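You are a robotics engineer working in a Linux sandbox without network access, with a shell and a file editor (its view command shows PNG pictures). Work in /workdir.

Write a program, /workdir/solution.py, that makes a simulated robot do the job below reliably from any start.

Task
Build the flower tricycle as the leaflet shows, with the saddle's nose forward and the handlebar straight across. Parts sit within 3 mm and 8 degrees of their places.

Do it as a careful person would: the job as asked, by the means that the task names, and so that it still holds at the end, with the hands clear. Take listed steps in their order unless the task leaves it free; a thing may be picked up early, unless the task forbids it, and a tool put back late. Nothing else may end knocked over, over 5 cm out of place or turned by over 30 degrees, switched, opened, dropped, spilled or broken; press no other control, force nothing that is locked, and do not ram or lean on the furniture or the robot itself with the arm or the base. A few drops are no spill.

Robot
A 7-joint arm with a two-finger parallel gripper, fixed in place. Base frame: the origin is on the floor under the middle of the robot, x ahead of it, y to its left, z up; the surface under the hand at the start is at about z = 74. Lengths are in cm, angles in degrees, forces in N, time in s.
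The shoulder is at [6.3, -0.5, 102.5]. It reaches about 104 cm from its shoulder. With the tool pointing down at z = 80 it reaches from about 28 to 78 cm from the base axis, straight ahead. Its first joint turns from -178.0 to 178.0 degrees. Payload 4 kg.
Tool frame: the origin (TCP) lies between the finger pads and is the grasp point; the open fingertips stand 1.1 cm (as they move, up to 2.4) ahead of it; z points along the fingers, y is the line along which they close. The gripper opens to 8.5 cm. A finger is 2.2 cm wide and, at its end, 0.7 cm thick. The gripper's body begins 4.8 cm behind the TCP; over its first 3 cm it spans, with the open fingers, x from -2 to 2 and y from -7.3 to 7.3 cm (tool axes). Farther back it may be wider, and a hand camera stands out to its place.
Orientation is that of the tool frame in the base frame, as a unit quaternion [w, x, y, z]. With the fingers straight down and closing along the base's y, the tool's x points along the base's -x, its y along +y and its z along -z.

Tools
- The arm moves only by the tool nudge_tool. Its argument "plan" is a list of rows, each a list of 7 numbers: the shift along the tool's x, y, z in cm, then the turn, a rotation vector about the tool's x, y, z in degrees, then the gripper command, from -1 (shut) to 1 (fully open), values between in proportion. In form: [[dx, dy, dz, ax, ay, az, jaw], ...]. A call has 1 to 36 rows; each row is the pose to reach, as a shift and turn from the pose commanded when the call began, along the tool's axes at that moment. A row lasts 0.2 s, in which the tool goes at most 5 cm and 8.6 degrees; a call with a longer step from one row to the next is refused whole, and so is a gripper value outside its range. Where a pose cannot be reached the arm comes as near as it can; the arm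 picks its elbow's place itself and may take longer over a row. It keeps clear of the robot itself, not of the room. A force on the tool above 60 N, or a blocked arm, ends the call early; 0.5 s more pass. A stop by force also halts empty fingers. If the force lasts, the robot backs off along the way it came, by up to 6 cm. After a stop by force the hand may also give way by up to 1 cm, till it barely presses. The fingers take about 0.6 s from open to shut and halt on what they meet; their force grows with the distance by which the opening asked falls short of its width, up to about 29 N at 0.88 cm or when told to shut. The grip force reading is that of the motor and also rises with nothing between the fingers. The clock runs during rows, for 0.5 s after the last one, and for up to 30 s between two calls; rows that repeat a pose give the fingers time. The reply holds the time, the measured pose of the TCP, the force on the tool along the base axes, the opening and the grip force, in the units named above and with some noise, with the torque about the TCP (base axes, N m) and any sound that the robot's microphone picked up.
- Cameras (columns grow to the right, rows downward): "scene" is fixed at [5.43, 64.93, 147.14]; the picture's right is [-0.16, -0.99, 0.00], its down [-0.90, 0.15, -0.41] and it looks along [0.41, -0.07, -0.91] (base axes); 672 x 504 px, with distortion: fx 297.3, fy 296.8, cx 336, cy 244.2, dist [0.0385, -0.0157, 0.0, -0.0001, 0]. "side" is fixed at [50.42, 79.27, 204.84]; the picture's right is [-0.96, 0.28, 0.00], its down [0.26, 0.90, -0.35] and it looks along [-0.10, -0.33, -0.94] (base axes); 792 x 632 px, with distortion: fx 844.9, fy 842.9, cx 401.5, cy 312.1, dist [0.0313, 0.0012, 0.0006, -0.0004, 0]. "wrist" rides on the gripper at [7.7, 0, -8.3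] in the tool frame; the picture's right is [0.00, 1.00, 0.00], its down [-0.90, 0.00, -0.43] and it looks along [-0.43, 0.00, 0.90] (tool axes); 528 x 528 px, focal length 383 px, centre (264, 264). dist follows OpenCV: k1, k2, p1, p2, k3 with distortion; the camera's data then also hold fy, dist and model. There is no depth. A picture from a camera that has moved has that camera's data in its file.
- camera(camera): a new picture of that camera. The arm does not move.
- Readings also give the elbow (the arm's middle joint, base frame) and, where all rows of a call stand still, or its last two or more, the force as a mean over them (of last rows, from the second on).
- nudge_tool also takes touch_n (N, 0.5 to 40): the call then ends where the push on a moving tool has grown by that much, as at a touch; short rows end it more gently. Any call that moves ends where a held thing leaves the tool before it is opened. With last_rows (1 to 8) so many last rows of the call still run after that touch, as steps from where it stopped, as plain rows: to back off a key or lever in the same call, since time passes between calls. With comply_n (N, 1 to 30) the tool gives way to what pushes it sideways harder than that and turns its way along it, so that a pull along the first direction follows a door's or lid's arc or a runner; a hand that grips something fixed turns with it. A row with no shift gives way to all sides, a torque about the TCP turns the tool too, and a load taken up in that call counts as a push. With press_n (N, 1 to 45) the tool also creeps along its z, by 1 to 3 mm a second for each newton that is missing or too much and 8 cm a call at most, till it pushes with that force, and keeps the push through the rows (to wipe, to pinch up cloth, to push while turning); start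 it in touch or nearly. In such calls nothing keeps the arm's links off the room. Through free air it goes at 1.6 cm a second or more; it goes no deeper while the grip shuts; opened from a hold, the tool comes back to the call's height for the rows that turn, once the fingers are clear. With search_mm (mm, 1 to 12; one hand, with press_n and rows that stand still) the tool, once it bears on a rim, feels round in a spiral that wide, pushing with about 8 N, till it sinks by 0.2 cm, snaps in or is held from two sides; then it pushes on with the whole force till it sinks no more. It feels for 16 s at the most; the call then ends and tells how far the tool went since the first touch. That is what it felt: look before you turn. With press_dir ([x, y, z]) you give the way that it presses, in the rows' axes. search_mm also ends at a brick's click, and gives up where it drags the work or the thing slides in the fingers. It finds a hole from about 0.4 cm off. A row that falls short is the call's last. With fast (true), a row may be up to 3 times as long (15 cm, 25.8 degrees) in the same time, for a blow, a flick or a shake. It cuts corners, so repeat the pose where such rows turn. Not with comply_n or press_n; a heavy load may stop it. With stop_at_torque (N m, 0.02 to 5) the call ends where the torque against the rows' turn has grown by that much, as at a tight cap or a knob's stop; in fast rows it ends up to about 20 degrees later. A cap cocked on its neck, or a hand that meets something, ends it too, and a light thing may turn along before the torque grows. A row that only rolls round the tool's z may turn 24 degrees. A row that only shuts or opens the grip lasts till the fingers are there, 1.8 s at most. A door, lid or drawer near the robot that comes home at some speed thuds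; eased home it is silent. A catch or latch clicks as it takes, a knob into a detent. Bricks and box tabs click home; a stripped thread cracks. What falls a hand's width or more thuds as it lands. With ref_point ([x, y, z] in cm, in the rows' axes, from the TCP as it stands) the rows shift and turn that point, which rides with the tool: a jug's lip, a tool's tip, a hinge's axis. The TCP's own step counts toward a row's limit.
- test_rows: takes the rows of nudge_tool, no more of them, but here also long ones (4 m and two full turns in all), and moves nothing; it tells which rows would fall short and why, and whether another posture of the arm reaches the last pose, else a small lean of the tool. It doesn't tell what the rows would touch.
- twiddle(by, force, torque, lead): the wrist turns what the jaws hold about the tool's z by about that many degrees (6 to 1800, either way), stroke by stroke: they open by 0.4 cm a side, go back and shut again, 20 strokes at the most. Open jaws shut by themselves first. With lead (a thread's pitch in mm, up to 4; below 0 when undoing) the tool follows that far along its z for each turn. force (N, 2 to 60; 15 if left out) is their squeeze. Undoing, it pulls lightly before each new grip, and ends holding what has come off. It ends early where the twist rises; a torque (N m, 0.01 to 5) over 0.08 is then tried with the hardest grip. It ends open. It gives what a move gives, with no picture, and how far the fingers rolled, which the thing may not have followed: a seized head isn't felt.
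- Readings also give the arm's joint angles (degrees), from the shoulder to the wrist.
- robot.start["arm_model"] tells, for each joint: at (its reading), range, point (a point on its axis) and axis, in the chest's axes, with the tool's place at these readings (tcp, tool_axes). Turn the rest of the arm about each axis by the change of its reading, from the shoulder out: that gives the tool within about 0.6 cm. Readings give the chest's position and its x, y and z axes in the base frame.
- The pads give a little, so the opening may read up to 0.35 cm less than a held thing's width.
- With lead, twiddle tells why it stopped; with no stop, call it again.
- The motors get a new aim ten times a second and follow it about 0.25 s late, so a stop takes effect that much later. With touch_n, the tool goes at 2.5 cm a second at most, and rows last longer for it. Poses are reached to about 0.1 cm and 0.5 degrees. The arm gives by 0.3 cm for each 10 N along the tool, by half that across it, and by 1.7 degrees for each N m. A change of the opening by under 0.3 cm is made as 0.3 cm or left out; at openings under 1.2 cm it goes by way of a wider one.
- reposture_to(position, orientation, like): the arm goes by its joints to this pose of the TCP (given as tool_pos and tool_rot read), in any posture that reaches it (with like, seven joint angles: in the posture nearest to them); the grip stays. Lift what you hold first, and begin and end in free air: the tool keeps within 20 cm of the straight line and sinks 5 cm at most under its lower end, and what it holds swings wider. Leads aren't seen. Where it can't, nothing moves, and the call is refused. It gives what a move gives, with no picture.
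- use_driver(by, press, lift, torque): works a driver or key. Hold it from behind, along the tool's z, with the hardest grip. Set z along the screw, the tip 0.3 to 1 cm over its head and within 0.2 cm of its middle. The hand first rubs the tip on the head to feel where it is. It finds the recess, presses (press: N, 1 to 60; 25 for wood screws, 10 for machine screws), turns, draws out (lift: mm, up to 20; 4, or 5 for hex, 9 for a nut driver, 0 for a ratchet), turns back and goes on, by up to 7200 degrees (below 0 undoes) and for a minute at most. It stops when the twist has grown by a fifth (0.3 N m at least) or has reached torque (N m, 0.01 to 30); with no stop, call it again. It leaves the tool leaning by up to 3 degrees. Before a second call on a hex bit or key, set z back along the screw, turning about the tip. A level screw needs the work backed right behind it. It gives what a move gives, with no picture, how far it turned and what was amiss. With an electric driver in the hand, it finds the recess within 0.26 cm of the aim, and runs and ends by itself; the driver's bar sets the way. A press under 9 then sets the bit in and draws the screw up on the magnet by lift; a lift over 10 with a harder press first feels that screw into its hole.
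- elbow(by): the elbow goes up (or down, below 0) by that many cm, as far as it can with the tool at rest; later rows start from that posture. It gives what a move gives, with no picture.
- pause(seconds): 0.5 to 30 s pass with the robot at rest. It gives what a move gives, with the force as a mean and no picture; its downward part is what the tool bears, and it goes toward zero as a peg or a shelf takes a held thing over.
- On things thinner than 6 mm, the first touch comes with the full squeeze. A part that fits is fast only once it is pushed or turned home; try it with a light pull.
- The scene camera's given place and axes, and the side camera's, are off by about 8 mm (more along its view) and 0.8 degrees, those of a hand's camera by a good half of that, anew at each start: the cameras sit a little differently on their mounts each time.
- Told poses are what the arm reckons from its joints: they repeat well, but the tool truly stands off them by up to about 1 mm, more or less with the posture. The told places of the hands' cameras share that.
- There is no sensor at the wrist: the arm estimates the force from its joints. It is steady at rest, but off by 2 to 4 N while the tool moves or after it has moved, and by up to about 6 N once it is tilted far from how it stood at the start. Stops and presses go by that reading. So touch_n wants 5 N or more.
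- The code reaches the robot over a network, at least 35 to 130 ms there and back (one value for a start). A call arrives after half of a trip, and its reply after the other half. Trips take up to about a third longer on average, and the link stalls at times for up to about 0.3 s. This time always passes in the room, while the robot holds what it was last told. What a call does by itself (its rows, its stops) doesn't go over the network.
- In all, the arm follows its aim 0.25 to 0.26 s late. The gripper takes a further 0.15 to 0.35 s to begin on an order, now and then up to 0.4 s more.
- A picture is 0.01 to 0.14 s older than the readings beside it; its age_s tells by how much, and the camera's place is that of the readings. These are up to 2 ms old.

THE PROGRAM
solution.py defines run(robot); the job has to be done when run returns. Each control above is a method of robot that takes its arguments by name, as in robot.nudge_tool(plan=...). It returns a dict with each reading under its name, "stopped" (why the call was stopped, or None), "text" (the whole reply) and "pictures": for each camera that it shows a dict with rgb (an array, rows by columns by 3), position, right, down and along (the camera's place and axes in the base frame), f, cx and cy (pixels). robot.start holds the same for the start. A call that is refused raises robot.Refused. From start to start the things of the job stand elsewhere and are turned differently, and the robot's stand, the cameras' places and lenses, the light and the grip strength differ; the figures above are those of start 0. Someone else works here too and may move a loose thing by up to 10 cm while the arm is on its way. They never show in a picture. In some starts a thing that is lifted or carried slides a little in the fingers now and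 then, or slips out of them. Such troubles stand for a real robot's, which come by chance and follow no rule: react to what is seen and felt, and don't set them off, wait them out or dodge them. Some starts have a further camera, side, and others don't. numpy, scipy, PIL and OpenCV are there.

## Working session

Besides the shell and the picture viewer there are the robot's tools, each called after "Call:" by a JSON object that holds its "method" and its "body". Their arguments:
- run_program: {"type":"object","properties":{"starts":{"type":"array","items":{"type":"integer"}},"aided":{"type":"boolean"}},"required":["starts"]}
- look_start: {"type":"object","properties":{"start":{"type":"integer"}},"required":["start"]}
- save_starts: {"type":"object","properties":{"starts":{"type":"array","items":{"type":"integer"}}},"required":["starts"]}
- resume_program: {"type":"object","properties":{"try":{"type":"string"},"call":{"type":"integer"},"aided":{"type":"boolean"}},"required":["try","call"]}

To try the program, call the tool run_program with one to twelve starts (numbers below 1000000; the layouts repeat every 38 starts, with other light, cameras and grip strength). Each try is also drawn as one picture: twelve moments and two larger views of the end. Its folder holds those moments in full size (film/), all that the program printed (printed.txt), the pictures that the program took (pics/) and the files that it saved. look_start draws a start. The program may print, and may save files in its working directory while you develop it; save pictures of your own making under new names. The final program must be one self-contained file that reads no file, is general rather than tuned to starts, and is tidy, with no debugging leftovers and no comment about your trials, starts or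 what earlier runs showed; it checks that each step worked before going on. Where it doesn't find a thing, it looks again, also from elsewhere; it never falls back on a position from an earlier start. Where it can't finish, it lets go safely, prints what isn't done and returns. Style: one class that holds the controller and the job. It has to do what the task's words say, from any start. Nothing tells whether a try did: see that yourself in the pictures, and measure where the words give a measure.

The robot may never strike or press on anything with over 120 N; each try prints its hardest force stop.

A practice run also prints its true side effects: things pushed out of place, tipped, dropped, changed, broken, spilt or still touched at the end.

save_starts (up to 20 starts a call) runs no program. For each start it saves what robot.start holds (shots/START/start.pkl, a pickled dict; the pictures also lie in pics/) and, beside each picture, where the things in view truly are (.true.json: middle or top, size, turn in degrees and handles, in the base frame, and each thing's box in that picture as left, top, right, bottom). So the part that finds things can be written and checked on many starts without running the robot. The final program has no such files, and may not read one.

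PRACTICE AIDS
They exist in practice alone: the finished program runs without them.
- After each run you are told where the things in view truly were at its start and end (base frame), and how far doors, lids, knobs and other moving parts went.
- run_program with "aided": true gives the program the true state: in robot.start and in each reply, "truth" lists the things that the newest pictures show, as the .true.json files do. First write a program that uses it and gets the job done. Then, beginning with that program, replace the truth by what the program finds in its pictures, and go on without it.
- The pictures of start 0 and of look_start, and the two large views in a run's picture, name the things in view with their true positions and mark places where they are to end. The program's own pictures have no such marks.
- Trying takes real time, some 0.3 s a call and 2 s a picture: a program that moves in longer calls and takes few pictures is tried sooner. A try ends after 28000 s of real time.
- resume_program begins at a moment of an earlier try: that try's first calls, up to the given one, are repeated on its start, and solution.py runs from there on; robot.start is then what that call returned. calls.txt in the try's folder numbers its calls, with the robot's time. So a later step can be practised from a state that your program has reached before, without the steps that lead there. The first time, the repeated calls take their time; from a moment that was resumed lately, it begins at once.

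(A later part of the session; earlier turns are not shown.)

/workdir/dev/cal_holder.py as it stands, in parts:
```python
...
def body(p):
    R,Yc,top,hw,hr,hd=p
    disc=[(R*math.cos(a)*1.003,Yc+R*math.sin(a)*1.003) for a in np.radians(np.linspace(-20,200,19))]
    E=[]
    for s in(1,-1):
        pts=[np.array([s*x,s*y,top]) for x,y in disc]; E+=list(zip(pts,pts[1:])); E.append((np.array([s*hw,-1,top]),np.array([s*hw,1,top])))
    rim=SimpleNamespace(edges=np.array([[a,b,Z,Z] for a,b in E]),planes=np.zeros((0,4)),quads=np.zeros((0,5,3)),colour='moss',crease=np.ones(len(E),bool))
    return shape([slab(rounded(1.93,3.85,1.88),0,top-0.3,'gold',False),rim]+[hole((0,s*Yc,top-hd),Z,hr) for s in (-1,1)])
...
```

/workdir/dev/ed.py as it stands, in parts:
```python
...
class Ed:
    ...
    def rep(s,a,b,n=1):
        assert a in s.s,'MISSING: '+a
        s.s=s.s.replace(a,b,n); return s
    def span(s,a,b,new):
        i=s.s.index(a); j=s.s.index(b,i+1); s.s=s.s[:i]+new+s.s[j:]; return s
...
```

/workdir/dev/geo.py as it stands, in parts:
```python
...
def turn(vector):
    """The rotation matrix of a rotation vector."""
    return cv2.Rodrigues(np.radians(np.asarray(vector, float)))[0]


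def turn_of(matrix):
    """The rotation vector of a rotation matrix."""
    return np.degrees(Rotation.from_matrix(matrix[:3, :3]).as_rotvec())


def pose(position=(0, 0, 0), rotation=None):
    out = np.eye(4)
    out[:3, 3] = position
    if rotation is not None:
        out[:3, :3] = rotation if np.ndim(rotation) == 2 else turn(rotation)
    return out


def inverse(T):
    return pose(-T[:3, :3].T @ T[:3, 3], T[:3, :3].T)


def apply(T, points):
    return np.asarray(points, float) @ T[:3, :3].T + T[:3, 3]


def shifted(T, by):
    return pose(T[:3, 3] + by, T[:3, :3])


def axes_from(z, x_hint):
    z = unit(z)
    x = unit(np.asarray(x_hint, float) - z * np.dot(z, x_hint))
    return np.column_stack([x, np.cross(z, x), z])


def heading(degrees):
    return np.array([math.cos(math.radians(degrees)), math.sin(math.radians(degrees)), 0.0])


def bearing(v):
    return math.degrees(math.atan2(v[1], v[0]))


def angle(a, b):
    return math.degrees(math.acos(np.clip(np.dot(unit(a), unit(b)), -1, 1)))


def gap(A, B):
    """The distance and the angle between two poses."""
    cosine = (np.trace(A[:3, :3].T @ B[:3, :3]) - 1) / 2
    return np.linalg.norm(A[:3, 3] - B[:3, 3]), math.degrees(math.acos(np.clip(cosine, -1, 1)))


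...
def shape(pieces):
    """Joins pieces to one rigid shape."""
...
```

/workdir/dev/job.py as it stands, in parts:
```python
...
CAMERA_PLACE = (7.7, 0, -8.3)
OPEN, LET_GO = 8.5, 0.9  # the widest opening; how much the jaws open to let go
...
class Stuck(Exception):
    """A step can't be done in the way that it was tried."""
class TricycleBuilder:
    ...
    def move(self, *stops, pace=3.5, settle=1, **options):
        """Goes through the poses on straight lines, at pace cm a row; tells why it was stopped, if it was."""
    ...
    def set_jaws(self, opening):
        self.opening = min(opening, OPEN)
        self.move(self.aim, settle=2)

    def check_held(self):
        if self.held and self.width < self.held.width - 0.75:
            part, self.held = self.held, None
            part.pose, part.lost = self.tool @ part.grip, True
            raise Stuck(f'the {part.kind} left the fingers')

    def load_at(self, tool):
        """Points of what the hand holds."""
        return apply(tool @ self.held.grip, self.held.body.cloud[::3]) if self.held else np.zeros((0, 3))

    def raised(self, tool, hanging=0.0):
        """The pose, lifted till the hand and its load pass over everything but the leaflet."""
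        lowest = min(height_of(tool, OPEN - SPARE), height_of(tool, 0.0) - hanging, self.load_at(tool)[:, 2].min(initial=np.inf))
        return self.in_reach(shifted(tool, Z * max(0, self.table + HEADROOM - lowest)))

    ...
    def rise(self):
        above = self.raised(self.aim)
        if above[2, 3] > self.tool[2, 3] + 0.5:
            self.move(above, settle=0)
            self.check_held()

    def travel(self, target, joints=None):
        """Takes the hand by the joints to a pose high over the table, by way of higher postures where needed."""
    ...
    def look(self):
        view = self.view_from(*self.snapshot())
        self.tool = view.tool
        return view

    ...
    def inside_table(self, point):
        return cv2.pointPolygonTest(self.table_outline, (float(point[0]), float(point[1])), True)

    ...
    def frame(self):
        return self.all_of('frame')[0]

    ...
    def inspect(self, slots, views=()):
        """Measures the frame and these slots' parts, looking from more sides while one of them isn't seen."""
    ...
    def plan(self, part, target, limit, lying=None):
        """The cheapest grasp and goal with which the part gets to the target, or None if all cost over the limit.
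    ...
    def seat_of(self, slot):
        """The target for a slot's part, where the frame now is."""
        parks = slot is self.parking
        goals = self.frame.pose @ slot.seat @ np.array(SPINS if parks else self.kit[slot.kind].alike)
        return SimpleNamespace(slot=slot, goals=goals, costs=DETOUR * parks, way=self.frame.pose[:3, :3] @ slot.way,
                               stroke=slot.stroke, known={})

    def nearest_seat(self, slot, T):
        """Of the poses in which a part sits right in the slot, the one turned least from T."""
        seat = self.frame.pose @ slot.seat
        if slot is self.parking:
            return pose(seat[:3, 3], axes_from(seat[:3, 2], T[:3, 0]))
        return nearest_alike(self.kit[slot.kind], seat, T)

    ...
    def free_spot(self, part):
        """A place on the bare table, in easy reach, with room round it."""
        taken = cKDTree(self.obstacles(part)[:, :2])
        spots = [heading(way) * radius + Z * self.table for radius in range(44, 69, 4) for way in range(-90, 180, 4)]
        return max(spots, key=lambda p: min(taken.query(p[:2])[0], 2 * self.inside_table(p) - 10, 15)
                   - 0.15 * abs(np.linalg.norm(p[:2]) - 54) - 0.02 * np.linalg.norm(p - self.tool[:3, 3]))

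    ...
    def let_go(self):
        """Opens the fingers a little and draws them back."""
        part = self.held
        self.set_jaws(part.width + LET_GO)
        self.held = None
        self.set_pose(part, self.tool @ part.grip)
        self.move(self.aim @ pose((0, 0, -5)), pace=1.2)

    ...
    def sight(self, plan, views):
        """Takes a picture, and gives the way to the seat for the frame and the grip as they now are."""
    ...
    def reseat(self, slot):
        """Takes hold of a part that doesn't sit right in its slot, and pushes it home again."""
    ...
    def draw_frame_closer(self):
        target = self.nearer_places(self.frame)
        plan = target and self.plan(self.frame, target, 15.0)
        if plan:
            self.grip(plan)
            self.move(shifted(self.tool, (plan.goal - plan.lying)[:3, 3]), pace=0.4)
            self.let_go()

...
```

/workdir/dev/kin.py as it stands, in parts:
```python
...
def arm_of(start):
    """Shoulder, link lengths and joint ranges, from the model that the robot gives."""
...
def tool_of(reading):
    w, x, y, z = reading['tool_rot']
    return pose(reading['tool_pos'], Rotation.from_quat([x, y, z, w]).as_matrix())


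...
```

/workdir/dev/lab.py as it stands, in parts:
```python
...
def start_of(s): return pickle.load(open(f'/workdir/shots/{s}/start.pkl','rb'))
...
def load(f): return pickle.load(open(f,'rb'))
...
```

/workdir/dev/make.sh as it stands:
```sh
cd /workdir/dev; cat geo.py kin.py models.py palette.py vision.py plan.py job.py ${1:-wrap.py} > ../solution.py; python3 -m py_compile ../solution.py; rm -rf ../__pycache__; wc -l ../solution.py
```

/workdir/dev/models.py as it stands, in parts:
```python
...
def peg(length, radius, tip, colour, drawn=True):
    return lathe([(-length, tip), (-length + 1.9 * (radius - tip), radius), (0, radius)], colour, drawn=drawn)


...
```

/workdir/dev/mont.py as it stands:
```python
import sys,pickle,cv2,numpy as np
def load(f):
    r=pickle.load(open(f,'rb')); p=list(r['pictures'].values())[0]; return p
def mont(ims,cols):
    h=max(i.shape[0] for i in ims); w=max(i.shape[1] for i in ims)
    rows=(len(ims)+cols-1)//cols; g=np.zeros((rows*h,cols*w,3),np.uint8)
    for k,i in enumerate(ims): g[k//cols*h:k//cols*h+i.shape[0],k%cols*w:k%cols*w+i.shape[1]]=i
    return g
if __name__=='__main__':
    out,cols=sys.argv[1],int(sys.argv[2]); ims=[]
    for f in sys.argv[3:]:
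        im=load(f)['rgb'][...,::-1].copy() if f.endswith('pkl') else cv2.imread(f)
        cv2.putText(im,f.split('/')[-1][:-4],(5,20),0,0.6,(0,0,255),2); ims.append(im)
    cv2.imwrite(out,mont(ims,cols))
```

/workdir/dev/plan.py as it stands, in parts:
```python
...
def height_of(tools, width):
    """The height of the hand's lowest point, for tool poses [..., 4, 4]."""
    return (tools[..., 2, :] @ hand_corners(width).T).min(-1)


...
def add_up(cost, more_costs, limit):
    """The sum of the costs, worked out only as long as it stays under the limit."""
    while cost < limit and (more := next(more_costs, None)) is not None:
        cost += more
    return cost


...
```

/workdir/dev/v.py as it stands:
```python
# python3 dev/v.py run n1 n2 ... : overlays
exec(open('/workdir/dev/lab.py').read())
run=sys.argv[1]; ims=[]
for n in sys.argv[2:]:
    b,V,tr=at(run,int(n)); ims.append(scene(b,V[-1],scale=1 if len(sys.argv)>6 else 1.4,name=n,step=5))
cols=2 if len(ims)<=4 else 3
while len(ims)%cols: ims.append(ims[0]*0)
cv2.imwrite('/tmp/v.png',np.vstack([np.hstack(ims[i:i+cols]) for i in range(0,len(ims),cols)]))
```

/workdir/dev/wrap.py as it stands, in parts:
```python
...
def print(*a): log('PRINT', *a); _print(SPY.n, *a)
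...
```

```bash
cd /workdir; python3 - <<'E'
exec(open('dev/lab.py').read())
d=load('/tmp/t.pk'); arm=arm_of(start_of(33)); print(arm)
print(type(d),len(d))
for x in d:
    print([np.shape(a) for a in x] if isinstance(x,(list,tuple)) else np.shape(x))
    for a in (x if isinstance(x,(list,tuple)) else [x]):
        a=np.array(a)
        if a.shape==(4,4): print('T',a[:3,3],'z',a[:3,2],'x',a[:3,0],'wrist',a[:3,3]-arm.hand*a[:3,2])
        else: print(a.round())
E
grep -h "REFUSED" runs/*/log.txt | wc -l; grep -h " rep " runs/01[3-7]*/log.txt | grep -o '\[[ 0-9-]*\] *$' | tr -d '[]' | awk '{print $3,$4,$5,$6}' | sort -k4 -n | head -12
```

```text
namespace(shoulder=array([  5.99 ,   0.001, 102.47 ]), upper=np.float64(42.07975420312627), fore=np.float64(31.440897549592698), hand=np.float64(30.950058158267556), limits=array([[-175.,  175.],
       [-126.,  126.],
       [-175.,  175.],
       [   2.,  145.],
       [-175.,  175.],
       [-117.,  117.],
       [-175.,  175.]]))
<class 'list'> 2
[(4, 4), (7,)]
T [37.214 10.856 99.538] z [ 0.525 -0.407 -0.747] x [ 0.59  -0.459  0.665] wrist [ 20.958  23.455 122.667]
[  12.   10.  -52.  127. -127.  -70.   48.]
[(4, 4), (7,)]
T [13.898 37.359 99.619] z [ 0.62   0.124 -0.775] x [0.76  0.15  0.632] wrist [ -5.278  33.509 123.605]
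[  60.   28.  -68.  114. -121.  -87.   41.]
25
-7 105 4 36
0 106 -2 36
-24 102 9 37
4 104 -7 37
1 100 -4 39
-41 100 21 40
-77 97 39 44
1 40 26 45
-1 75 2 46
-27 103 0 46
1 97 4 46
2 108 5 46
```

```bash
cd /workdir; cat dev/geo.py
```

```text
import contextlib
import functools
import itertools
import math
from types import SimpleNamespace

import cv2
import numpy as np
from scipy.optimize import least_squares
from scipy.spatial import ConvexHull, cKDTree
from scipy.spatial.transform import Rotation

X, Y, Z = np.eye(3)


def altered(record, **changes):
    return SimpleNamespace(**{**vars(record), **changes})


# ---------------------------------------------------------------- poses (4 x 4, cm and degrees)

def unit(v):
    v = np.asarray(v, float)
    return v / np.maximum(np.linalg.norm(v, axis=-1, keepdims=True), 1e-12)


def turn(vector):
    """The rotation matrix of a rotation vector."""
    return cv2.Rodrigues(np.radians(np.asarray(vector, float)))[0]


def turn_of(matrix):
    """The rotation vector of a rotation matrix."""
    return np.degrees(Rotation.from_matrix(matrix[:3, :3]).as_rotvec())


def pose(position=(0, 0, 0), rotation=None):
    out = np.eye(4)
    out[:3, 3] = position
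    if rotation is not None:
        out[:3, :3] = rotation if np.ndim(rotation) == 2 else turn(rotation)
    return out


def inverse(T):
    return pose(-T[:3, :3].T @ T[:3, 3], T[:3, :3].T)


def apply(T, points):
    return np.asarray(points, float) @ T[:3, :3].T + T[:3, 3]


def shifted(T, by):
    return pose(T[:3, 3] + by, T[:3, :3])


def axes_from(z, x_hint):
    z = unit(z)
    x = unit(np.asarray(x_hint, float) - z * np.dot(z, x_hint))
    return np.column_stack([x, np.cross(z, x), z])


def heading(degrees):
    return np.array([math.cos(math.radians(degrees)), math.sin(math.radians(degrees)), 0.0])


def bearing(v):
    return math.degrees(math.atan2(v[1], v[0]))


def angle(a, b):
    return math.degrees(math.acos(np.clip(np.dot(unit(a), unit(b)), -1, 1)))


def gap(A, B):
    """The distance and the angle between two poses."""
    cosine = (np.trace(A[:3, :3].T @ B[:3, :3]) - 1) / 2
    return np.linalg.norm(A[:3, 3] - B[:3, 3]), math.degrees(math.acos(np.clip(cosine, -1, 1)))


def between(A, B, share):
    return pose(A[:3, 3] + share * (B[:3, 3] - A[:3, 3]), A[:3, :3] @ turn(share * turn_of(inverse(A) @ B)))


# ---------------------------------------------------------------- shapes made of convex pieces

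def loft(rings, colour, drawn=True):
    """A convex piece through a stack of rings: its faces, and its edges with the faces beside them."""
    rings = np.asarray(rings, float)
    after = np.roll(rings, -1, 1)
    count = rings.shape[1]
    side = unit(np.cross(after[1:] - rings[:-1], rings[1:] - after[:-1]))
    caps = [unit(np.cross(rings[k], after[k]).sum(0)) for k in (0, -1)]
    normals = np.concatenate([np.tile(caps[0], (1, count, 1)), side, np.tile(caps[1], (1, count, 1))])
    anchors = np.concatenate([rings[:1], rings])
    normals *= np.sign(((anchors - rings.mean((0, 1))) * normals).sum(-1))[..., None]
    edges = np.concatenate([
        np.stack([rings, after, normals[:-1], normals[1:]], 2).reshape(-1, 4, 3),
        np.stack([rings[:-1], rings[1:], np.roll(normals[1:-1], 1, 1), normals[1:-1]], 2).reshape(-1, 4, 3)])
    planes = np.concatenate([normals, (normals * anchors).sum(-1, keepdims=True)], -1)
    planes = np.vstack([planes[0, :1], planes[1:-1].reshape(-1, 4), planes[-1, :1]])
    hubs = [np.tile(rings[k].mean(0), (1, count, 1)) for k in (0, -1)]
    closed = np.concatenate([hubs[0], rings, hubs[1]])
    onward = np.roll(closed, -1, 1)
    quads = np.stack([closed[:-1], onward[:-1], closed[1:], onward[1:], normals], 2).reshape(-1, 5, 3)
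    return SimpleNamespace(edges=edges if drawn else edges[:0], planes=planes, quads=quads, colour=colour,
                           crease=((edges[:, 2] * edges[:, 3]).sum(1) < 0.6)[:len(edges) * drawn])


def circle(count):
    angles = np.arange(count) * 2 * np.pi / count
    return np.column_stack([np.cos(angles), np.sin(angles), np.zeros(count)])


def lathe(profile, colour, at=(0, 0, 0), axis=Z, count=20, drawn=True):
    """A turned piece; the profile lists (place along the axis, radius)."""
    T = pose(at, axes_from(axis, X if abs(unit(axis)[0]) < 0.9 else Y))
    swell = 2 / (1 + math.cos(math.pi / count))
    return loft([apply(T, circle(count) * r * swell + h * Z) for h, r in profile], colour, drawn)


def rod(a, b, radius, colour, count=16):
    along = np.subtract(b, a)
    return lathe([(0, radius), (np.linalg.norm(along), radius)], colour, a, along, count)


def slab(outline, low, high, colour, drawn=True):
    return loft([[(x, y, z) for x, y in outline] for z in (low, high)], colour, drawn)


def box(xs, ys, zs, colour, drawn=True):
    return slab([(xs[0], ys[0]), (xs[1], ys[0]), (xs[1], ys[1]), (xs[0], ys[1])], *zs, colour, drawn)


def rounded(half_x, half_y, radius, steps=6):
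    """The outline of a rectangle with round corners."""
    return [np.array([sx * (half_x - radius), sy * (half_y - radius)]) + radius * heading(90 * (k + s / steps))[:2]
            for k, (sx, sy) in enumerate([(1, 1), (-1, 1), (-1, -1), (1, -1)]) for s in range(steps + 1)]


def hole(at, axis, radius, colour='hole', count=16):
    """The rim of a hole: edges that lie on a surface, with no body."""
    T = pose(at, axes_from(axis, X if abs(unit(axis)[0]) < 0.9 else Y))
    rim = apply(T, circle(count) * radius)
    normal = np.tile(T[:3, 2], (count, 1))
    return SimpleNamespace(edges=np.stack([rim, np.roll(rim, -1, 0), normal, normal], 1), planes=np.zeros((0, 4)),
                           quads=np.zeros((0, 5, 3)), colour=colour, crease=np.ones(count, bool))


def shape(pieces):
    """Joins pieces to one rigid shape."""
    solids = [p for p in pieces if len(p.planes)]
    corners = np.vstack([p.quads[:, :4].reshape(-1, 3) for p in solids])
    middle = (corners.min(0) + corners.max(0)) / 2
    return SimpleNamespace(
        pieces=pieces, corners=np.unique(corners.round(3), axis=0), middle=middle,
        radius=np.linalg.norm(corners - middle, axis=1).max(),
        edges=np.concatenate([p.edges for p in pieces]), crease=np.concatenate([p.crease for p in pieces]),
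        edge_colours=np.array([p.colour for p in pieces for _ in p.edges]),
        centres=np.vstack([np.tile(p.edges[:, :2].sum((0, 1)) / max(2 * len(p.edges), 1), (len(p.edges), 1)) for p in pieces]),
        planes=np.vstack([p.planes for p in solids]).astype(np.float32),
        firsts=np.cumsum([0] + [len(p.planes) for p in solids[:-1]]))


def squeezed(body, way, share):
    """The shape as it looks when it is pressed to this share of its width along a direction."""
    press = np.eye(3) - (1 - share) * np.outer(way, way)
    edges = np.concatenate([body.edges[:, :2] @ press, body.edges[:, 2:]], 1)
    planes = np.float32(np.hstack([body.planes[:, :3] @ np.linalg.inv(press), body.planes[:, 3:]]))
    return altered(body, edges=edges, planes=planes, skin=altered(body.skin, points=body.skin.points @ press))


def hidden(body, points, eye, skin=0.03):
    """Which points the shape hides from the eye (all in the shape's frame)."""
    out = np.zeros(len(points), bool)
    rays = unit(points - eye)
    to_middle = body.middle - eye
    near = to_middle @ to_middle - (rays @ to_middle) ** 2 < body.radius ** 2
    if near.any():
        normals, offsets = body.planes[:, :3], body.planes[:, 3] - np.float32(skin)
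        slope = (points[near] - eye).astype(np.float32) @ normals.T
        slope[slope == 0] = 1e-9
        meet = (offsets - normals @ eye.astype(np.float32)) / slope
        enter = np.maximum.reduceat(np.where(slope < 0, meet, 0), body.firsts, axis=1)
        leave = np.minimum.reduceat(np.where(slope > 0, meet, 1), body.firsts, axis=1)
        out[near] = (np.maximum(enter, 0) < np.minimum(leave, 1)).any(1)
    return out


def outline_of(body, eye, step):
    """Evenly spaced points on the edges that the eye sees.

    Gives for each its edge, whether it lies on a piece's outline, its place, and the way across the edge."""
    a, b, left, right = body.edges.transpose(1, 0, 2)
    faces = (left * (eye - a)).sum(1) > 0, (right * (eye - a)).sum(1) > 0
    outer = faces[0] != faces[1]
    shown = np.flatnonzero(outer | (body.crease & faces[0]))
    lengths = np.linalg.norm(np.cross(unit(eye - a[shown]), unit(eye - b[shown])), axis=1) / step
    ends = np.cumsum(lengths)
    marks = np.arange(0.5, lengths.sum())
    which = np.minimum(np.searchsorted(ends, marks), len(ends) - 1)
    edge = shown[which]
    points = b[edge] + ((ends[which] - marks) / lengths[which])[:, None] * (a[edge] - b[edge])
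    across = unit(np.cross(b[edge] - a[edge], points - eye))
    across *= np.where((across * (points - body.centres[edge])).sum(1, keepdims=True) < 0, -1, 1)
    seen = ~hidden(body, points, eye)
    return edge[seen], outer[edge][seen], points[seen], across[seen]


def sample(image, pixels):
    pixels = np.asarray(pixels, np.float32)
    return cv2.remap(image, pixels[..., 0], pixels[..., 1], cv2.INTER_LINEAR, borderMode=cv2.BORDER_REPLICATE)


def inside(view, pixels, border=3):
    return ((pixels > border) & (pixels < np.array(view.rgb.shape[1::-1]) - 1 - border)).all(-1)
```

```bash
cd /workdir/dev; python3 - <<'E'
from ed import Ed
with Ed('job') as e:
    e.rep("""        self.tool, self.width, self.joints = tool_of(reply), reply['width'], np.array(reply['joint angles'])
""","""        self.tool, self.joints = tool_of(reply), np.array(reply['joint angles'])
        self.width, self.squeeze = reply['width'], reply['grasp_force']
""")
    e.rep("if self.held and self.width < self.held.width - 0.75:","if self.held and self.width < self.opening + 0.2:")
    e.rep("""        self.set_jaws(max(width - 1, 0))
        if abs(self.width - width + 0.1) > 0.45:""","""        self.set_jaws(width - (SOFT_BITE if part.body.soft else BITE))
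        if part.body.soft and self.squeeze < 9:
            self.set_jaws(self.opening - 0.3)
        if abs(self.width - width + 0.1) > 0.45:""")
    e.rep("""DETOUR, AWKWARD =""","""BITE, SOFT_BITE = 1.0, 0.6  # how far under a part's width the jaws are sent; paper and wicker bear less
DETOUR, AWKWARD =""")
    e.rep("""        distance, swing = gap(slot.part.pose, self.nearest_seat(slot, slot.part.pose))
        return distance < 0.25 and swing < 5.5
""","""        seat, way = self.nearest_seat(slot, slot.part.pose), self.frame.pose[:3, :3] @ slot.way
        off, twist = (slot.part.pose - seat)[:3, 3], turn_of(inverse(seat) @ slot.part.pose)
        return (np.linalg.norm(np.cross(off, way)) < 0.27 and abs(off @ way) < (0.5 if slot.upright else 0.25)
                and np.linalg.norm(twist[:2]) < 10 and abs(twist[2]) < 5.5)
""")
    e.span("    def push_home(self, plan, home):","    def reseat(self, slot):",'''    def feel_for(self, home, slot):
        """Touches down on a spiral of spots round the mouth of an upright seat, till the peg goes in."""
        spacing = 0.09 if slot.kind == 'pin' else 0.15
        for k in range(1, 13):
            self.check_held()
            if self.tool[2, 3] - home[2, 3] < slot.stroke - 0.7:
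                return
            spot = shifted(home, heading(137.5 * k + 50 * slot.misses) * spacing * math.sqrt(k))
            above = shifted(spot, Z * (slot.stroke + 0.4))
            self.move(shifted(self.aim, Z * (above - self.aim)[2, 3]), above, pace=0.5)
            self.move(shifted(spot, -0.25 * Z), pace=0.3, touch_n=7)

    def push_home(self, plan, home):
        """Pushes the held part in and lets go once a picture shows it home; else draws it out again.

        A level push can shove the frame along without being felt, so it is checked on the way."""
        part, slot = self.held, plan.target.slot
        way, slot.part, level = self.seat_of(slot).way, part, not slot.upright
        aside = turn(way * 137 * slot.misses) @ Z * 0.12 * (level and slot.misses > 1)

        def short():
            return float((home - self.tool)[:3, 3] @ way)

        try:
            for left, enough in [(slot.stroke - 1.7, 0)] * (level and short() > 3) + [(0, 0.2), (0, 0.45)]:
                self.move(shifted(home, way * ((0.05 if level else 0.25) - left) + aside * bool(left)), pace=0.3, touch_n=8)
                if slot.misses and not level and short() > slot.stroke - 0.4:
                    self.feel_for(home, slot)
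                self.check_held()
                home = self.sight(plan, [])[-1]
                if short() > left + 0.6 or gap(shifted(self.tool, way * short()), home)[0] > 0.6:
                    break
                if short() < enough:
                    self.let_go()
                    self.inspect([slot], [self.look()])
                    return
            slot.misses += 1
            raise Stuck(f'the {part.kind} did not go in')
        except Stuck:
            if self.held:
                slot.part = None
                self.move(shifted(self.aim, -way * max(slot.stroke + 0.8 - short(), 0.5)), pace=0.8)
            raise

''')
    e.span("    def put_away(self):","    def draw_frame_closer(self):",'''    def lower_and_let_go(self):
        lowest = min(height_of(self.aim, self.held.width), self.load_at(self.aim)[:, 2].min())
        self.move(shifted(self.aim, Z * (self.table + 0.1 - lowest)), pace=0.5, touch_n=7)
        self.let_go()

    def put_away(self):
        """Frees the hand of a part for which there is no plan, on a bare spot of the table."""
        spot = self.free_spot(self.held)
        for yaw in (0, 60, -60):
            with contextlib.suppress(Stuck):
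                self.travel(self.raised(pose(spot, axes_from(-Z, heading(bearing(spot) + yaw)))))
                self.lower_and_let_go()
            if not self.held:
                return
        raise Stuck('the hand found no place for what it holds')

''')
    e.rep("""        if self.held:
            self.put_away()
        self.rise()
        undone""","""        if self.held:
            try:
                self.put_away()
            except Stuck:
                self.lower_and_let_go()
        self.rise()
        undone""")
    e.rep("(4 if target.slot in self.steps[2:4] else 1)","(4 if beside_wheel else 1)")
    e.rep("""        pinches = body.is_part and not target.slot
""","""        pinches = body.is_part and not target.slot
        beside_wheel = target.slot and target.slot.kind == 'pin'
""")
    e.rep("""            if not held:
                cost = add_up(cost, picking""","""            if target.slot and part.kind == 'rose':
                tilts += blindness(grasp, target.stroke)
            if not held:
                cost = add_up(cost, picking""")
    e.rep("2 * self.inside_table(p) - 10, 15)","2 * self.inside_table(p) - 14, 12)")
    e.rep("""CAMERA_PLACE = (7.7, 0, -8.3)
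""","")
with Ed('kin') as e:
    e.rep("""FINGER_BOXES = 10
""","""CAMERA_PLACE = (7.7, 0, -8.3)
FINGER_BOXES = 10
""")
    e.rep("""    cost += np.maximum(0, 1 - q[..., 3].min(0) / 35) ** 2 * 6
""","""    cost += np.maximum(0, 1 - q[..., 3].min(0) / 35) ** 2 * 6 + (q[..., 5].min(0) < 0) * 9
""")
with Ed('plan') as e:
    e.rep("""def pinches_of(""",'''def blindness(grasp, length):
    """The cost of a grasp in which the camera looks down the part's axis, so that its head hides the peg."""
    return 6 * np.clip((48 - angle(apply(grasp, CAMERA_PLACE) + length * Z, Z)) / 25, 0, 1)


def pinches_of(''')
with Ed('models') as e:
    e.rep("""stroke=stroke, part=None, misses=0)""","""upright=bool(way[2] < -0.5), stroke=stroke, part=None, misses=0)""")
    e.rep("""dict(up=X, handy=True), dict(up=-X)]
                   + [""","""dict(up=X, handy=True), dict(up=-X)]
                   + [dict(up=heading(corner)) for corner in (-32, 32)]
                   + [""")
E
cat ed.py; grep -n "heading(bearing" job.py; python3 - <<'E'
exec(open('/workdir/dev/lab.py').read())
T=tool_of(start_of(0)); print(T)
E
```

```text
import sys
class Ed:
    def __init__(s,name): s.p=f'/workdir/dev/{name}.py'; s.s=open(s.p).read()
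    def rep(s,a,b,n=1):
        assert a in s.s,'MISSING: '+a
        s.s=s.s.replace(a,b,n); return s
    def span(s,a,b,new):
        i=s.s.index(a); j=s.s.index(b,i+1); s.s=s.s[:i]+new+s.s[j:]; return s
    def __enter__(s): return s
    def __exit__(s,t,*a):
        if t is None: open(s.p,'w').write(s.s)
664:            shift = -length * heading(bearing(farthest) + way)
860:                self.travel(self.raised(pose(spot, axes_from(-Z, heading(bearing(spot) + yaw)))))
[[ -1.     -0.002   0.     45.4  ]
 [ -0.002   1.      0.     29.82 ]
 [ -0.      0.     -1.    102.65 ]
 [  0.      0.      0.      1.   ]]
```

```bash
cd /workdir/dev; python3 - <<'E'
from ed import Ed
with Ed('job') as e:
    e.rep("self.opening = min(opening, OPEN)\n        self.move(self.aim, settle=2)","self.opening = min(max(opening, 0), OPEN)\n        self.move(self.aim, settle=2)")
E
cd ..; sh dev/make.sh; export OMP_NUM_THREADS=1 OPENBLAS_NUM_THREADS=1; timeout 400 python3 dev/t6.py 33 14; nohup python3 dev/t6.py > /tmp/t6.out 2>&1 &
```

```text
2016 ../solution.py
33 89s wh:3(-8,38) wh:4 pi:6(-8,82)P1 pi:w4.0:15A6(-8,83)P1 wh:2 ax:3 ho:1 ro:2 ro:w3.5:11(60,-35)A8(45,-40) sa:7(-23,68)P1 ha:0
14 56s wh:4 wh:3(-8,38) pi:6(-8,82)P1 pi:6(-8,82)P1 wh:2 ax:2 ho:1 ro:2 ro:3(30,-34) sa:7(-15,75)P1 ha:0
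```

Call:
{"method": "run_program", "body": {"starts": [33,1,2,13,19,14], "aided": true}}

```text
start 33: the program ran to its end; ended at 791 s after 389 calls; force stops 0; side effects: none; picture: runs/019_start33/film.png
truly, at the start (base frame, cm): tricycle frame middle [23.9, 34.3, 80.5], turned -34.0 degrees; coiled paper wheel middle [0.8, 48.9, 79.1], turned -37.0 degrees; coiled paper wheel middle [4.7, 54.0, 79.1], turned -37.0 degrees; coiled paper wheel middle [8.3, 59.4, 79.1], turned -37.0 degrees; red linchpin middle [46.7, 33.0, 74.8], turned -56.0 degrees; orange paper rose middle [64.3, 9.2, 76.2], turned 156.0 degrees; red linchpin middle [44.3, 41.9, 74.8], turned -84.0 degrees; orange paper rose middle [66.8, 37.2, 76.2], turned -73.0 degrees; black saddle middle [42.4, 14.5, 76.1], turned -134.0 degrees; gold handlebar middle [61.0, 21.9, 77.5], turned -41.0 degrees; blue-headed axle middle [37.6, 19.8, 76.1], turned -49.0 degrees; woven flower holder middle [50.8, 5.9, 75.7], turned -79.0 degrees; pin block middle [53.2, 23.2, 75.2], turned -41.0 degrees; axle rest middle [37.2, 19.4, 75.1], turned -48.0 degrees; leaflet middle [44.9, 68.2, 87.3], turned -33.0 degrees
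truly, at the end (base frame, cm): tricycle frame middle [24.0, 34.3, 80.5], turned -34.0 degrees; coiled paper wheel middle [31.3, 29.5, 79.9], turned -34.0 degrees; coiled paper wheel middle [13.6, 34.7, 80.1], turned -34.0 degrees; coiled paper wheel middle [19.7, 43.8, 80.1], turned -34.0 degrees; red linchpin middle [12.3, 32.9, 80.9], turned 27.0 degrees; orange paper rose middle [15.6, 37.6, 85.5], turned -169.0 degrees; red linchpin middle [21.0, 45.5, 80.9], turned -161.0 degrees; orange paper rose middle [17.8, 40.8, 85.5], turned -128.0 degrees; black saddle middle [22.4, 35.4, 84.7], turned -34.0 degrees; gold handlebar middle [26.3, 32.8, 88.1], turned -34.0 degrees; blue-headed axle middle [30.6, 28.6, 79.9], turned -34.0 degrees; woven flower holder middle [16.7, 39.3, 83.6], turned 146.0 degrees; axle rest middle [37.2, 19.4, 75.1], turned -49.0 degrees; wheel stand middle [4.6, 54.1, 75.0], turned -37.0 degrees; pin block middle [53.2, 23.2, 75.2], turned -41.0 degrees; leaflet middle [44.9, 68.2, 87.3], turned -33.0 degrees
389 The tricycle is built.

start 1: the program ran to its end; ended at 808 s after 400 calls; force stops 0; side effects: none; picture: runs/019_start1/film.png
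truly, at the start (base frame, cm): tricycle frame middle [33.7, 52.0, 80.5], turned -52.0 degrees; coiled paper wheel middle [7.4, 58.8, 79.1], turned -52.0 degrees; coiled paper wheel middle [12.5, 62.8, 79.1], turned -52.0 degrees; coiled paper wheel middle [17.4, 67.1, 79.1], turned -52.0 degrees; red linchpin middle [71.4, 20.5, 74.8], turned -151.0 degrees; orange paper rose middle [78.0, 37.7, 76.2], turned -73.0 degrees; red linchpin middle [52.9, 56.6, 74.8], turned -179.0 degrees; orange paper rose middle [28.5, 32.1, 76.2], turned -63.0 degrees; black saddle middle [22.9, 42.6, 75.2], turned 32.0 degrees; gold handlebar middle [66.1, 34.4, 77.5], turned -34.0 degrees; blue-headed axle middle [41.6, 31.0, 76.1], turned -55.0 degrees; woven flower holder middle [67.3, 14.4, 75.7], turned 120.0 degrees; axle rest middle [41.1, 30.7, 75.1], turned -55.0 degrees; pin block middle [58.2, 34.9, 75.2], turned -34.0 degrees
truly, at the end (base frame, cm): tricycle frame middle [31.8, 48.0, 80.5], turned -52.0 degrees; coiled paper wheel middle [37.2, 41.2, 79.9], turned 128.0 degrees; coiled paper wheel middle [30.8, 58.3, 80.1], turned -52.0 degrees; coiled paper wheel middle [22.1, 51.6, 80.1], turned -52.0 degrees; red linchpin middle [32.5, 59.6, 80.9], turned 144.0 degrees; orange paper rose middle [24.8, 53.7, 85.5], turned 70.0 degrees; red linchpin middle [20.4, 50.4, 80.9], turned 37.0 degrees; orange paper rose middle [27.9, 56.1, 85.5], turned -49.0 degrees; black saddle middle [30.6, 49.5, 84.7], turned -52.0 degrees; gold handlebar middle [33.5, 45.8, 88.1], turned -52.0 degrees; blue-headed axle middle [36.3, 40.4, 79.9], turned -52.0 degrees; woven flower holder middle [26.4, 54.9, 83.6], turned 128.0 degrees; axle rest middle [41.1, 30.7, 75.1], turned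 -55.0 degrees; wheel stand middle [12.4, 62.9, 75.0], turned -52.0 degrees; pin block middle [58.2, 34.9, 75.2], turned -34.0 degrees; leaflet middle [57.2, 75.2, 87.3], turned -51.0 degrees
398 The tricycle is built.

start 2: the program ran to its end; ended at 824 s after 419 calls; force stops 0; side effects: none; picture: runs/019_start2/film.png
truly, at the start (base frame, cm): tricycle frame middle [46.4, 44.8, 80.5], turned -50.0 degrees; coiled paper wheel middle [15.2, 61.5, 79.1], turned -71.0 degrees; coiled paper wheel middle [21.3, 63.5, 79.1], turned -71.0 degrees; coiled paper wheel middle [27.4, 65.9, 79.1], turned -71.0 degrees; red linchpin middle [61.4, 5.0, 74.8], turned 38.0 degrees; orange paper rose middle [78.0, 33.1, 76.2], turned 146.0 degrees; red linchpin middle [63.9, 13.4, 74.8], turned 163.0 degrees; orange paper rose middle [76.0, 10.4, 76.2], turned 92.0 degrees; black saddle middle [33.0, 29.3, 76.1], turned 176.0 degrees; gold handlebar middle [75.2, 22.4, 77.5], turned -45.0 degrees; blue-headed axle middle [45.1, 18.9, 76.1], turned -35.0 degrees; woven flower holder middle [54.4, 16.2, 75.7], turned -20.0 degrees; axle rest middle [44.8, 18.4, 75.1], turned -35.0 degrees; pin block middle [67.5, 24.4, 75.2], turned -45.0 degrees
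truly, at the end (base frame, cm): tricycle frame middle [44.2, 41.5, 80.5], turned -48.0 degrees; coiled paper wheel middle [50.1, 35.1, 79.9], turned 132.0 degrees; coiled paper wheel middle [42.3, 51.7, 80.1], turned -48.0 degrees; coiled paper wheel middle [34.2, 44.4, 80.1], turned -48.0 degrees; red linchpin middle [43.9, 53.1, 80.9], turned 148.0 degrees; orange paper rose middle [36.8, 46.8, 85.5], turned -154.0 degrees; red linchpin middle [32.7, 42.9, 80.9], turned -13.0 degrees; orange paper rose middle [39.6, 49.4, 85.5], turned -45.0 degrees; black saddle middle [42.9, 42.9, 84.7], turned -49.0 degrees; gold handlebar middle [46.0, 39.5, 88.1], turned -48.0 degrees; blue-headed axle middle [49.3, 34.4, 79.9], turned -48.0 degrees; woven flower holder middle [38.2, 48.1, 83.6], turned 132.0 degrees; axle rest middle [44.8, 18.4, 75.1], turned -35.0 degrees; leaflet middle [68.9, 62.4, 87.3], turned -51.0 degrees; pin block middle [67.5, 24.4, 75.2], turned -45.0 degrees; wheel stand middle [21.3, 63.7, 75.0], turned -71.0 degrees
127 left linchpin: the pin did not go in
416 The tricycle is built.

start 13: the program ran to its end; ended at 915 s after 239 calls; force stops 0; side effects: none; picture: runs/019_start13/film.png
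truly, at the start (base frame, cm): tricycle frame middle [45.1, -7.4, 80.5], turned -81.0 degrees; coiled paper wheel middle [31.9, 19.4, 79.1], turned -72.0 degrees; coiled paper wheel middle [38.1, 21.4, 79.1], turned -72.0 degrees; coiled paper wheel middle [44.2, 23.7, 79.1], turned -72.0 degrees; red linchpin middle [24.4, -12.7, 74.8], turned -169.0 degrees; orange paper rose middle [66.2, -40.0, 76.2], turned 137.0 degrees; red linchpin middle [26.0, -38.3, 74.8], turned 153.0 degrees; orange paper rose middle [31.7, -47.8, 76.2], turned -58.0 degrees; black saddle middle [28.1, -23.9, 76.1], turned 37.0 degrees; gold handlebar middle [56.1, -44.9, 77.5], turned -89.0 degrees; blue-headed axle middle [30.1, -30.0, 76.1], turned -99.0 degrees; woven flower holder middle [32.7, -38.7, 75.7], turned 180.0 degrees; leaflet middle [75.4, -13.8, 87.3], turned -87.0 degrees; axle rest middle [29.6, -29.9, 75.1], turned -99.0 degrees
truly, at the end (base frame, cm): tricycle frame middle [45.0, -7.4, 80.5], turned -80.0 degrees; coiled paper wheel middle [36.0, 19.9, 76.7], turned -86.0 degrees; coiled paper wheel middle [38.1, 0.4, 80.1], turned 100.0 degrees; coiled paper wheel middle [48.9, 2.2, 80.1], turned 100.0 degrees; red linchpin middle [36.0, -0.1, 80.9], turned -43.0 degrees; orange paper rose middle [66.2, -40.0, 76.2], turned 137.0 degrees; red linchpin middle [50.9, 2.7, 80.9], turned 72.0 degrees; orange paper rose middle [31.7, -47.8, 76.2], turned -58.0 degrees; black saddle middle [28.1, -23.9, 76.1], turned 37.0 degrees; gold handlebar middle [56.1, -44.9, 77.5], turned -89.0 degrees; blue-headed axle middle [30.1, -30.0, 76.1], turned -99.0 degrees; woven flower holder middle [32.7, -38.7, 75.7], turned 180.0 degrees; wheel stand middle [38.0, 21.5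, 75.0], turned -72.0 degrees
192 front wheel: the wheel left the fingers
199 front wheel: no way was found to bring a wheel
203 front wheel: no way was found to bring a wheel
207 front wheel: no way was found to bring a wheel
211 front wheel: no way was found to bring a wheel
215 front wheel: no way was found to bring a wheel
219 front wheel: no way was found to bring a wheel
223 front wheel: no way was found to bring a wheel
227 front wheel: no way was found to bring a wheel
231 front wheel: no way was found to bring a wheel
235 front wheel: no way was found to bring a wheel
239 front wheel: no way was found to bring a wheel
239 Not done: front wheel, front axle, flower holder, left rose, right rose, saddle, handlebar

start 19: the program ran to its end; ended at 746 s after 387 calls; force stops 0; side effects: none; picture: runs/019_start19/film.png
truly, at the start (base frame, cm): tricycle frame middle [37.2, 39.0, 80.5], turned 134.0 degrees; coiled paper wheel middle [12.0, 44.4, 79.1], turned -47.0 degrees; coiled paper wheel middle [16.8, 48.8, 79.1], turned -47.0 degrees; coiled paper wheel middle [21.3, 53.5, 79.1], turned -47.0 degrees; red linchpin middle [46.2, 8.1, 74.8], turned 138.0 degrees; orange paper rose middle [30.5, 26.2, 76.2], turned 153.0 degrees; red linchpin middle [75.3, 26.1, 74.8], turned 85.0 degrees; orange paper rose middle [70.6, 42.9, 76.2], turned 135.0 degrees; black saddle middle [54.6, 53.4, 74.9], turned 43.0 degrees; gold handlebar middle [71.6, 18.9, 77.5], turned -45.0 degrees; blue-headed axle middle [48.1, 17.4, 76.1], turned -38.0 degrees; woven flower holder middle [54.4, 9.6, 75.7], turned -122.0 degrees; wheel stand middle [16.7, 49.0, 75.0], turned -47.0 degrees; leaflet middle [57.2, 67.2, 87.3], turned -43.0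 degrees; axle rest middle [47.8, 17.0, 75.1], turned -38.0 degrees
truly, at the end (base frame, cm): tricycle frame middle [37.3, 39.0, 80.5], turned 135.0 degrees; coiled paper wheel middle [47.4, 36.6, 80.1], turned 135.0 degrees; coiled paper wheel middle [31.1, 45.2, 79.9], turned -45.0 degrees; coiled paper wheel middle [39.6, 28.9, 80.1], turned -45.0 degrees; red linchpin middle [38.1, 27.3, 80.9], turned 136.0 degrees; orange paper rose middle [44.9, 34.1, 85.5], turned -103.0 degrees; red linchpin middle [48.8, 38.1, 80.9], turned 27.0 degrees; orange paper rose middle [42.1, 31.4, 85.5], turned 171.0 degrees; black saddle middle [38.6, 37.7, 84.7], turned 134.0 degrees; gold handlebar middle [35.3, 41.0, 88.1], turned -46.0 degrees; blue-headed axle middle [31.9, 45.9, 79.9], turned 135.0 degrees; woven flower holder middle [43.5, 32.8, 83.6], turned 134.0 degrees; axle rest middle [47.8, 17.0, 75.1], turned -38.0 degrees; pin block middle [64.0, 20.9, 75.2], turned -45.0 degrees; wheel stand middle [16.7, 49.0, 75.0], turned -47.0 degrees; leaflet middle [57.2, 67.2, 87.3], turned -43.0 degrees
316 saddle: the saddle lies otherwise than planned for
387 The tricycle is built.

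start 14: the program ran to its end; ended at 736 s after 376 calls; force stops 0; side effects: none; picture: runs/019_start14/film.png
truly, at the start (base frame, cm): tricycle frame middle [36.2, 33.3, 80.5], turned 115.0 degrees; coiled paper wheel middle [8.8, 40.7, 79.1], turned -44.0 degrees; coiled paper wheel middle [13.4, 45.4, 79.1], turned -44.0 degrees; coiled paper wheel middle [17.7, 50.2, 79.1], turned -44.0 degrees; red linchpin middle [50.4, 44.8, 74.8], turned -156.0 degrees; orange paper rose middle [58.5, 5.8, 75.2], turned -37.0 degrees; red linchpin middle [67.3, 28.3, 74.8], turned -154.0 degrees; orange paper rose middle [52.0, -6.6, 76.2], turned -21.0 degrees; black saddle middle [72.4, -1.4, 75.2], turned -70.0 degrees; gold handlebar middle [68.4, 15.7, 77.5], turned -42.0 degrees; blue-headed axle middle [45.3, 9.9, 76.1], turned -49.0 degrees; woven flower holder middle [48.8, 0.5, 75.7], turned -63.0 degrees; wheel stand middle [13.2, 45.5, 75.0], turned -44.0 degrees
truly, at the end (base frame, cm): tricycle frame middle [36.1, 33.2, 80.5], turned 115.0 degrees; coiled paper wheel middle [44.8, 27.5, 80.1], turned 115.0 degrees; coiled paper wheel middle [32.4, 41.1, 79.9], turned 115.0 degrees; coiled paper wheel middle [34.8, 22.9, 80.1], turned 115.0 degrees; red linchpin middle [32.8, 22.1, 80.9], turned -142.0 degrees; orange paper rose middle [41.6, 26.0, 85.5], turned -67.0 degrees; red linchpin middle [46.7, 28.2, 80.9], turned 31.0 degrees; orange paper rose middle [38.0, 24.4, 85.5], turned -52.0 degrees; black saddle middle [36.9, 31.4, 84.7], turned 115.0 degrees; gold handlebar middle [34.9, 35.7, 88.1], turned 115.0 degrees; blue-headed axle middle [33.4, 41.5, 79.9], turned 115.0 degrees; woven flower holder middle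 [39.8, 25.2, 83.6], turned -65.0 degrees; axle rest middle [44.9, 9.5, 75.1], turned -49.0 degrees; pin block middle [60.7, 17.3, 75.2], turned -42.0 degrees; leaflet middle [64.2, 54.1, 87.3], turned -41.0 degrees; wheel stand middle [13.2, 45.5, 75.0], turned -44.0 degrees
72 left linchpin: the pin lies otherwise than planned for
133 right linchpin: the pin left the fingers
374 The tricycle is built.
```

```bash
cd /workdir; cat /tmp/t6.out; sh dev/L 019_start13 180 204; rm -f /tmp/v.png; python3 dev/v.py 019_start13 194 198 199 203
```

```text
0 98s wh:3 wh:3 pi:7(-8,82)P1 pi:w1.6:7A6(-8,83)P1 wh:2 ax:3 ho:1 ro:2 ro:2 sa:w1.1:9A7(-15,75)P1 ha:0
1 181s PULL4.4/0.9 wh:4 wh:3 pi:6(-8,83)P1 pi:w1.6:7A6(-8,83)P1 wh:2 ax:2 ho:1 ro:2(-30,-30) ro:3 sa:8(-15,75)P1 ha:0
2 105s PULL4.4/0.9 wh:4 wh:3(-8,38) pi:6(-8,82)P1 pi:w1.6:7A6(-8,83)P1 wh:2 ax:2 ho:1 ro:2 ro:w3.5:10(-38,58)A5(52,-32) sa:8(-15,75)P1 ha:0
3 45s wh:3 wh:3 pi:6(-8,82)P1 pi:6(-8,82)P1 wh:2 ax:3 ho:1 ro:2 ro:2 sa:8(-15,75)P1 ha:1
4 106s wh:3(-8,38) wh:3(-8,38) pi:8(-8,82)P2 pi:w1.6:11A7(60,-30) wh:2 ax:3 ho:1 ro:2 ro:2 sa:w4.3:9A8(-38,52)P1 ha:0
5 58s wh:4 wh:3(8,-38) pi:6(-8,82)P1 pi:6(-8,82)P1 wh:2 ax:2 ho:1 ro:2 ro:2 sa:8(-15,75)P1 ha:0
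6 76s wh:3 wh:3 pi:6(-8,82)P1 pi:7(-8,82)P1 wh:2 ax:2 ho:1 ro:2 ro:2 sa:w4.3:8A7(-15,75)P1 ha:0
7 53s wh:3 wh:3 pi:6(-8,82)P1 pi:6(-8,82)P1 wh:2 ax:2 ho:1 ro:2 ro:2 sa:8(-8,82)P1 ha:0
8 56s wh:3(-8,38) wh:3(8,-38) pi:6(-8,82)P1 pi:7(-8,82)P1 wh:2 ax:2 ho:1 ro:2 ro:2 sa:8(-15,75)P1 ha:0
9 92s wh:3 wh:3 pi:6(-8,82)P1 pi:w1.6:7A6(-8,83)P1 wh:2 ax:2 ho:1 ro:2 ro:w3.5:10(60,-35)A6(61,-25) sa:7(-15,75)P1 ha:0
10 84s wh:3 wh:3 pi:8(-8,79)P1 pi:w4.0:13A6(-8,83)P1 wh:2 ax:2 ho:3 ro:2(-30,-30) ro:2 sa:7(-15,75)P1 ha:0
11 129s wh:3(-8,38) wh:4(8,-38) pi:6(-8,82)P1 pi:7(-8,82)P2 wh:2 ax:3 ho:1 ro:2 ro:2 sa:9(-15,75)P1 ha:0
12 76s wh:3 wh:3 pi:6(-8,82)P1 pi:6(-8,82)P1 wh:2 ax:2 ho:1 ro:2 ro:2 sa:7(-15,75)P1 ha:0
13 121s wh:3(-8,38) wh:4 pi:6(-8,82)P1 pi:w1.6:9A6(-8,83)P2 wh:2 ax:2 ho:1 ro:2 ro:w3.5:16(52,-42)A6(61,-25) sa:7(52,-38) ha:0
14 63s wh:4 wh:3(-8,38) pi:6(-8,82)P1 pi:6(-8,82)P1 wh:2 ax:2 ho:1 ro:2 ro:3(30,-34) sa:7(-15,75)P1 ha:0
15 79s wh:3 wh:4(0,30) pi:6(-8,82)P1 pi:w4.0:16A6(-8,83)P1 wh:2 ax:3 ho:1 ro:2 ro:2 sa:8(-15,75)P1 ha:0
16 63s wh:3 wh:3 pi:1 pi:w4.0:12A7(-8,83)P1 wh:2 ax:2 ho:2 ro:2 ro:2 sa:7(-15,75)P1 ha:0
17 63s wh:3 wh:3 pi:1 pi:7(-8,82)P1 wh:2 ax:2 ho:1 ro:2 ro:2 sa:7(-15,75)P1 ha:0
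18 53s wh:4 wh:3 pi:6(-8,82)P2 pi:6(-8,82)P1 wh:2 ax:4 ho:1 ro:2 ro:2(-30,-30) sa:1 ha:0
19 54s wh:3(-8,38) wh:3(-8,38) pi:6(-8,83)P1 pi:w4.0:12A6(-8,83)P1 wh:2 ax:2 ho:1 ro:2 ro:2 sa:7(23,-49)P1 ha:0
20 48s wh:3 wh:3(8,-37) pi:6(-8,82)P1 pi:6(-8,82)P1 wh:2 ax:2 ho:1 ro:2 ro:2 sa:7(-15,75)P1 ha:0
21 62s wh:3 wh:3 pi:7(-8,82)P1 pi:w1.6:10A6(-8,83)P1 wh:2 ax:2 ho:1 ro:2 ro:2 sa:7(-15,75)P1 ha:0
22 54s wh:3 wh:3 pi:6(-8,82)P1 pi:8(0,90)P1 wh:2 ax:2 ho:1 ro:2 ro:2 sa:11(-15,75)P1 ha:0
23 69s wh:4 wh:3 pi:6(-8,82)P1 pi:9(0,90)P1 wh:2 ax:3 ho:1 ro:2 ro:2 sa:8(-15,75)P1 ha:0
180 nud 6 [36.07,-0.04,88.74] F[1.3,-0.4,-0.3] w 2.43 0.0 
181 locate frame 1 moved [0.01,-0.02,0.0,-0.03,-0.07,-0.02] err [-0.07,-0.03,0.04] tilt 0/0
181 MOUNTED right linchpin 1 True [0.11,-0.02,0.02,5.02] err [-0.04,-0.06,0.05] tilt 5/7
181 PLAN front wheel to front wheel cost 1.9 w 1.46 0 0 cpu 2
182 nud 2 [36.15,-0.08,95.6] F[0.0,-0.3,-0.7] w 2.43 0.1 
183 rep 0 [27.97,18.17,95.45] F[1.0,-0.7,0.1] w 2.43 0.0 [ 42 4 3 121 0 55 -111]
184 nud 3 [27.99,18.16,95.45] F[1.1,-0.7,0.1] w 8.51 0.0 
185 locate wheel 1 moved [0.22,-0.01,-0.01,0.09,-0.27,-0.06] err [0.02,-0.01,0.03] tilt 90/90
186 nud 4 [31.92,19.38,88.44] F[0.2,0.0,0.3] w 2.51 0.0 
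187 locate wheel 2 moved [-0.04,0.0,-0.01,0.08,-0.25,-0.21] err [-0.02,-0.0,0.03] tilt 90/90
188 nud 12 {'touch_n': 9} [31.87,19.41,83.44] F[0.5,-0.3,1.9] w 2.51 0.1 
190 nud 3 [31.87,19.41,83.44] F[0.9,-0.6,1.2] w 1.41 24.0 
191 nud 5 [31.85,19.41,86.49] F[1.2,0.9,-1.1] w 1.41 24.3 
192 nud 5 [31.74,19.34,101.78] F[1.2,0.6,0.6] w 0.49 0.0 heard: thud stopped in row 5: the held thing left the tool
192 PRINT front wheel: the wheel left the fingers
193 nud 3 [31.75,19.35,101.77] F[1.2,0.4,1.0] w 8.47 0.1 
194 rep 0 [23.85,14.42,107.72] F[0.4,1.4,-0.8] w 8.47 0.0 [ 50 -32 0 128 10 59 -22]
195 PLAN NONE
196 rep 0 [31.74,20.06,97.44] F[-0.2,-0.1,0.8] w 8.47 0.0 [ 49 0 -3 125 22 45 -67]
197 locate wheel 1 moved [-0.59,-0.18,-0.0,-12.87,27.04,0.88] err [-0.37,-0.13,-0.86] tilt 15/0
198 rep 0 [33.89,16.12,97.51] F[1.7,0.6,0.1] w 8.47 0.1 [ 23 -3 5 128 -18 42 52]
199 locate wheel 2 moved [0.34,0.12,1.02,4.35,-14.14,0.79] err [-0.04,-0.01,0.16] tilt 2/0
199 PLAN NONE
199 PRINT front wheel: no way was found to bring a wheel
199 PLAN NONE
200 rep 0 [31.46,20.02,98.48] F[-0.8,0.7,-1.1] w 8.47 0.0 [ 34 -1 -19 124 21 48 -66]
201 locate wheel 1 moved [-0.01,0.02,-0.0,-0.02,-0.05,0.0] err [-0.05,0.0,0.16] tilt 2/0
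202 rep 0 [33.61,16.03,98.44] F[0.4,0.7,-0.4] w 8.47 0.1 [ 23 -4 5 126 -18 44 52]
203 locate wheel 2 moved [-0.0,-0.01,-0.0,-0.03,-0.08,0.0] err [-0.05,-0.01,0.16] tilt 2/0
203 PLAN NONE
203 PRINT front wheel: no way was found to bring a wheel
203 PLAN NONE
204 rep 0 [31.43,19.99,98.49] F[-0.4,0.0,-1.0] w 8.47 0.0 [ 32 -1 -20 124 21 48 -66]
```

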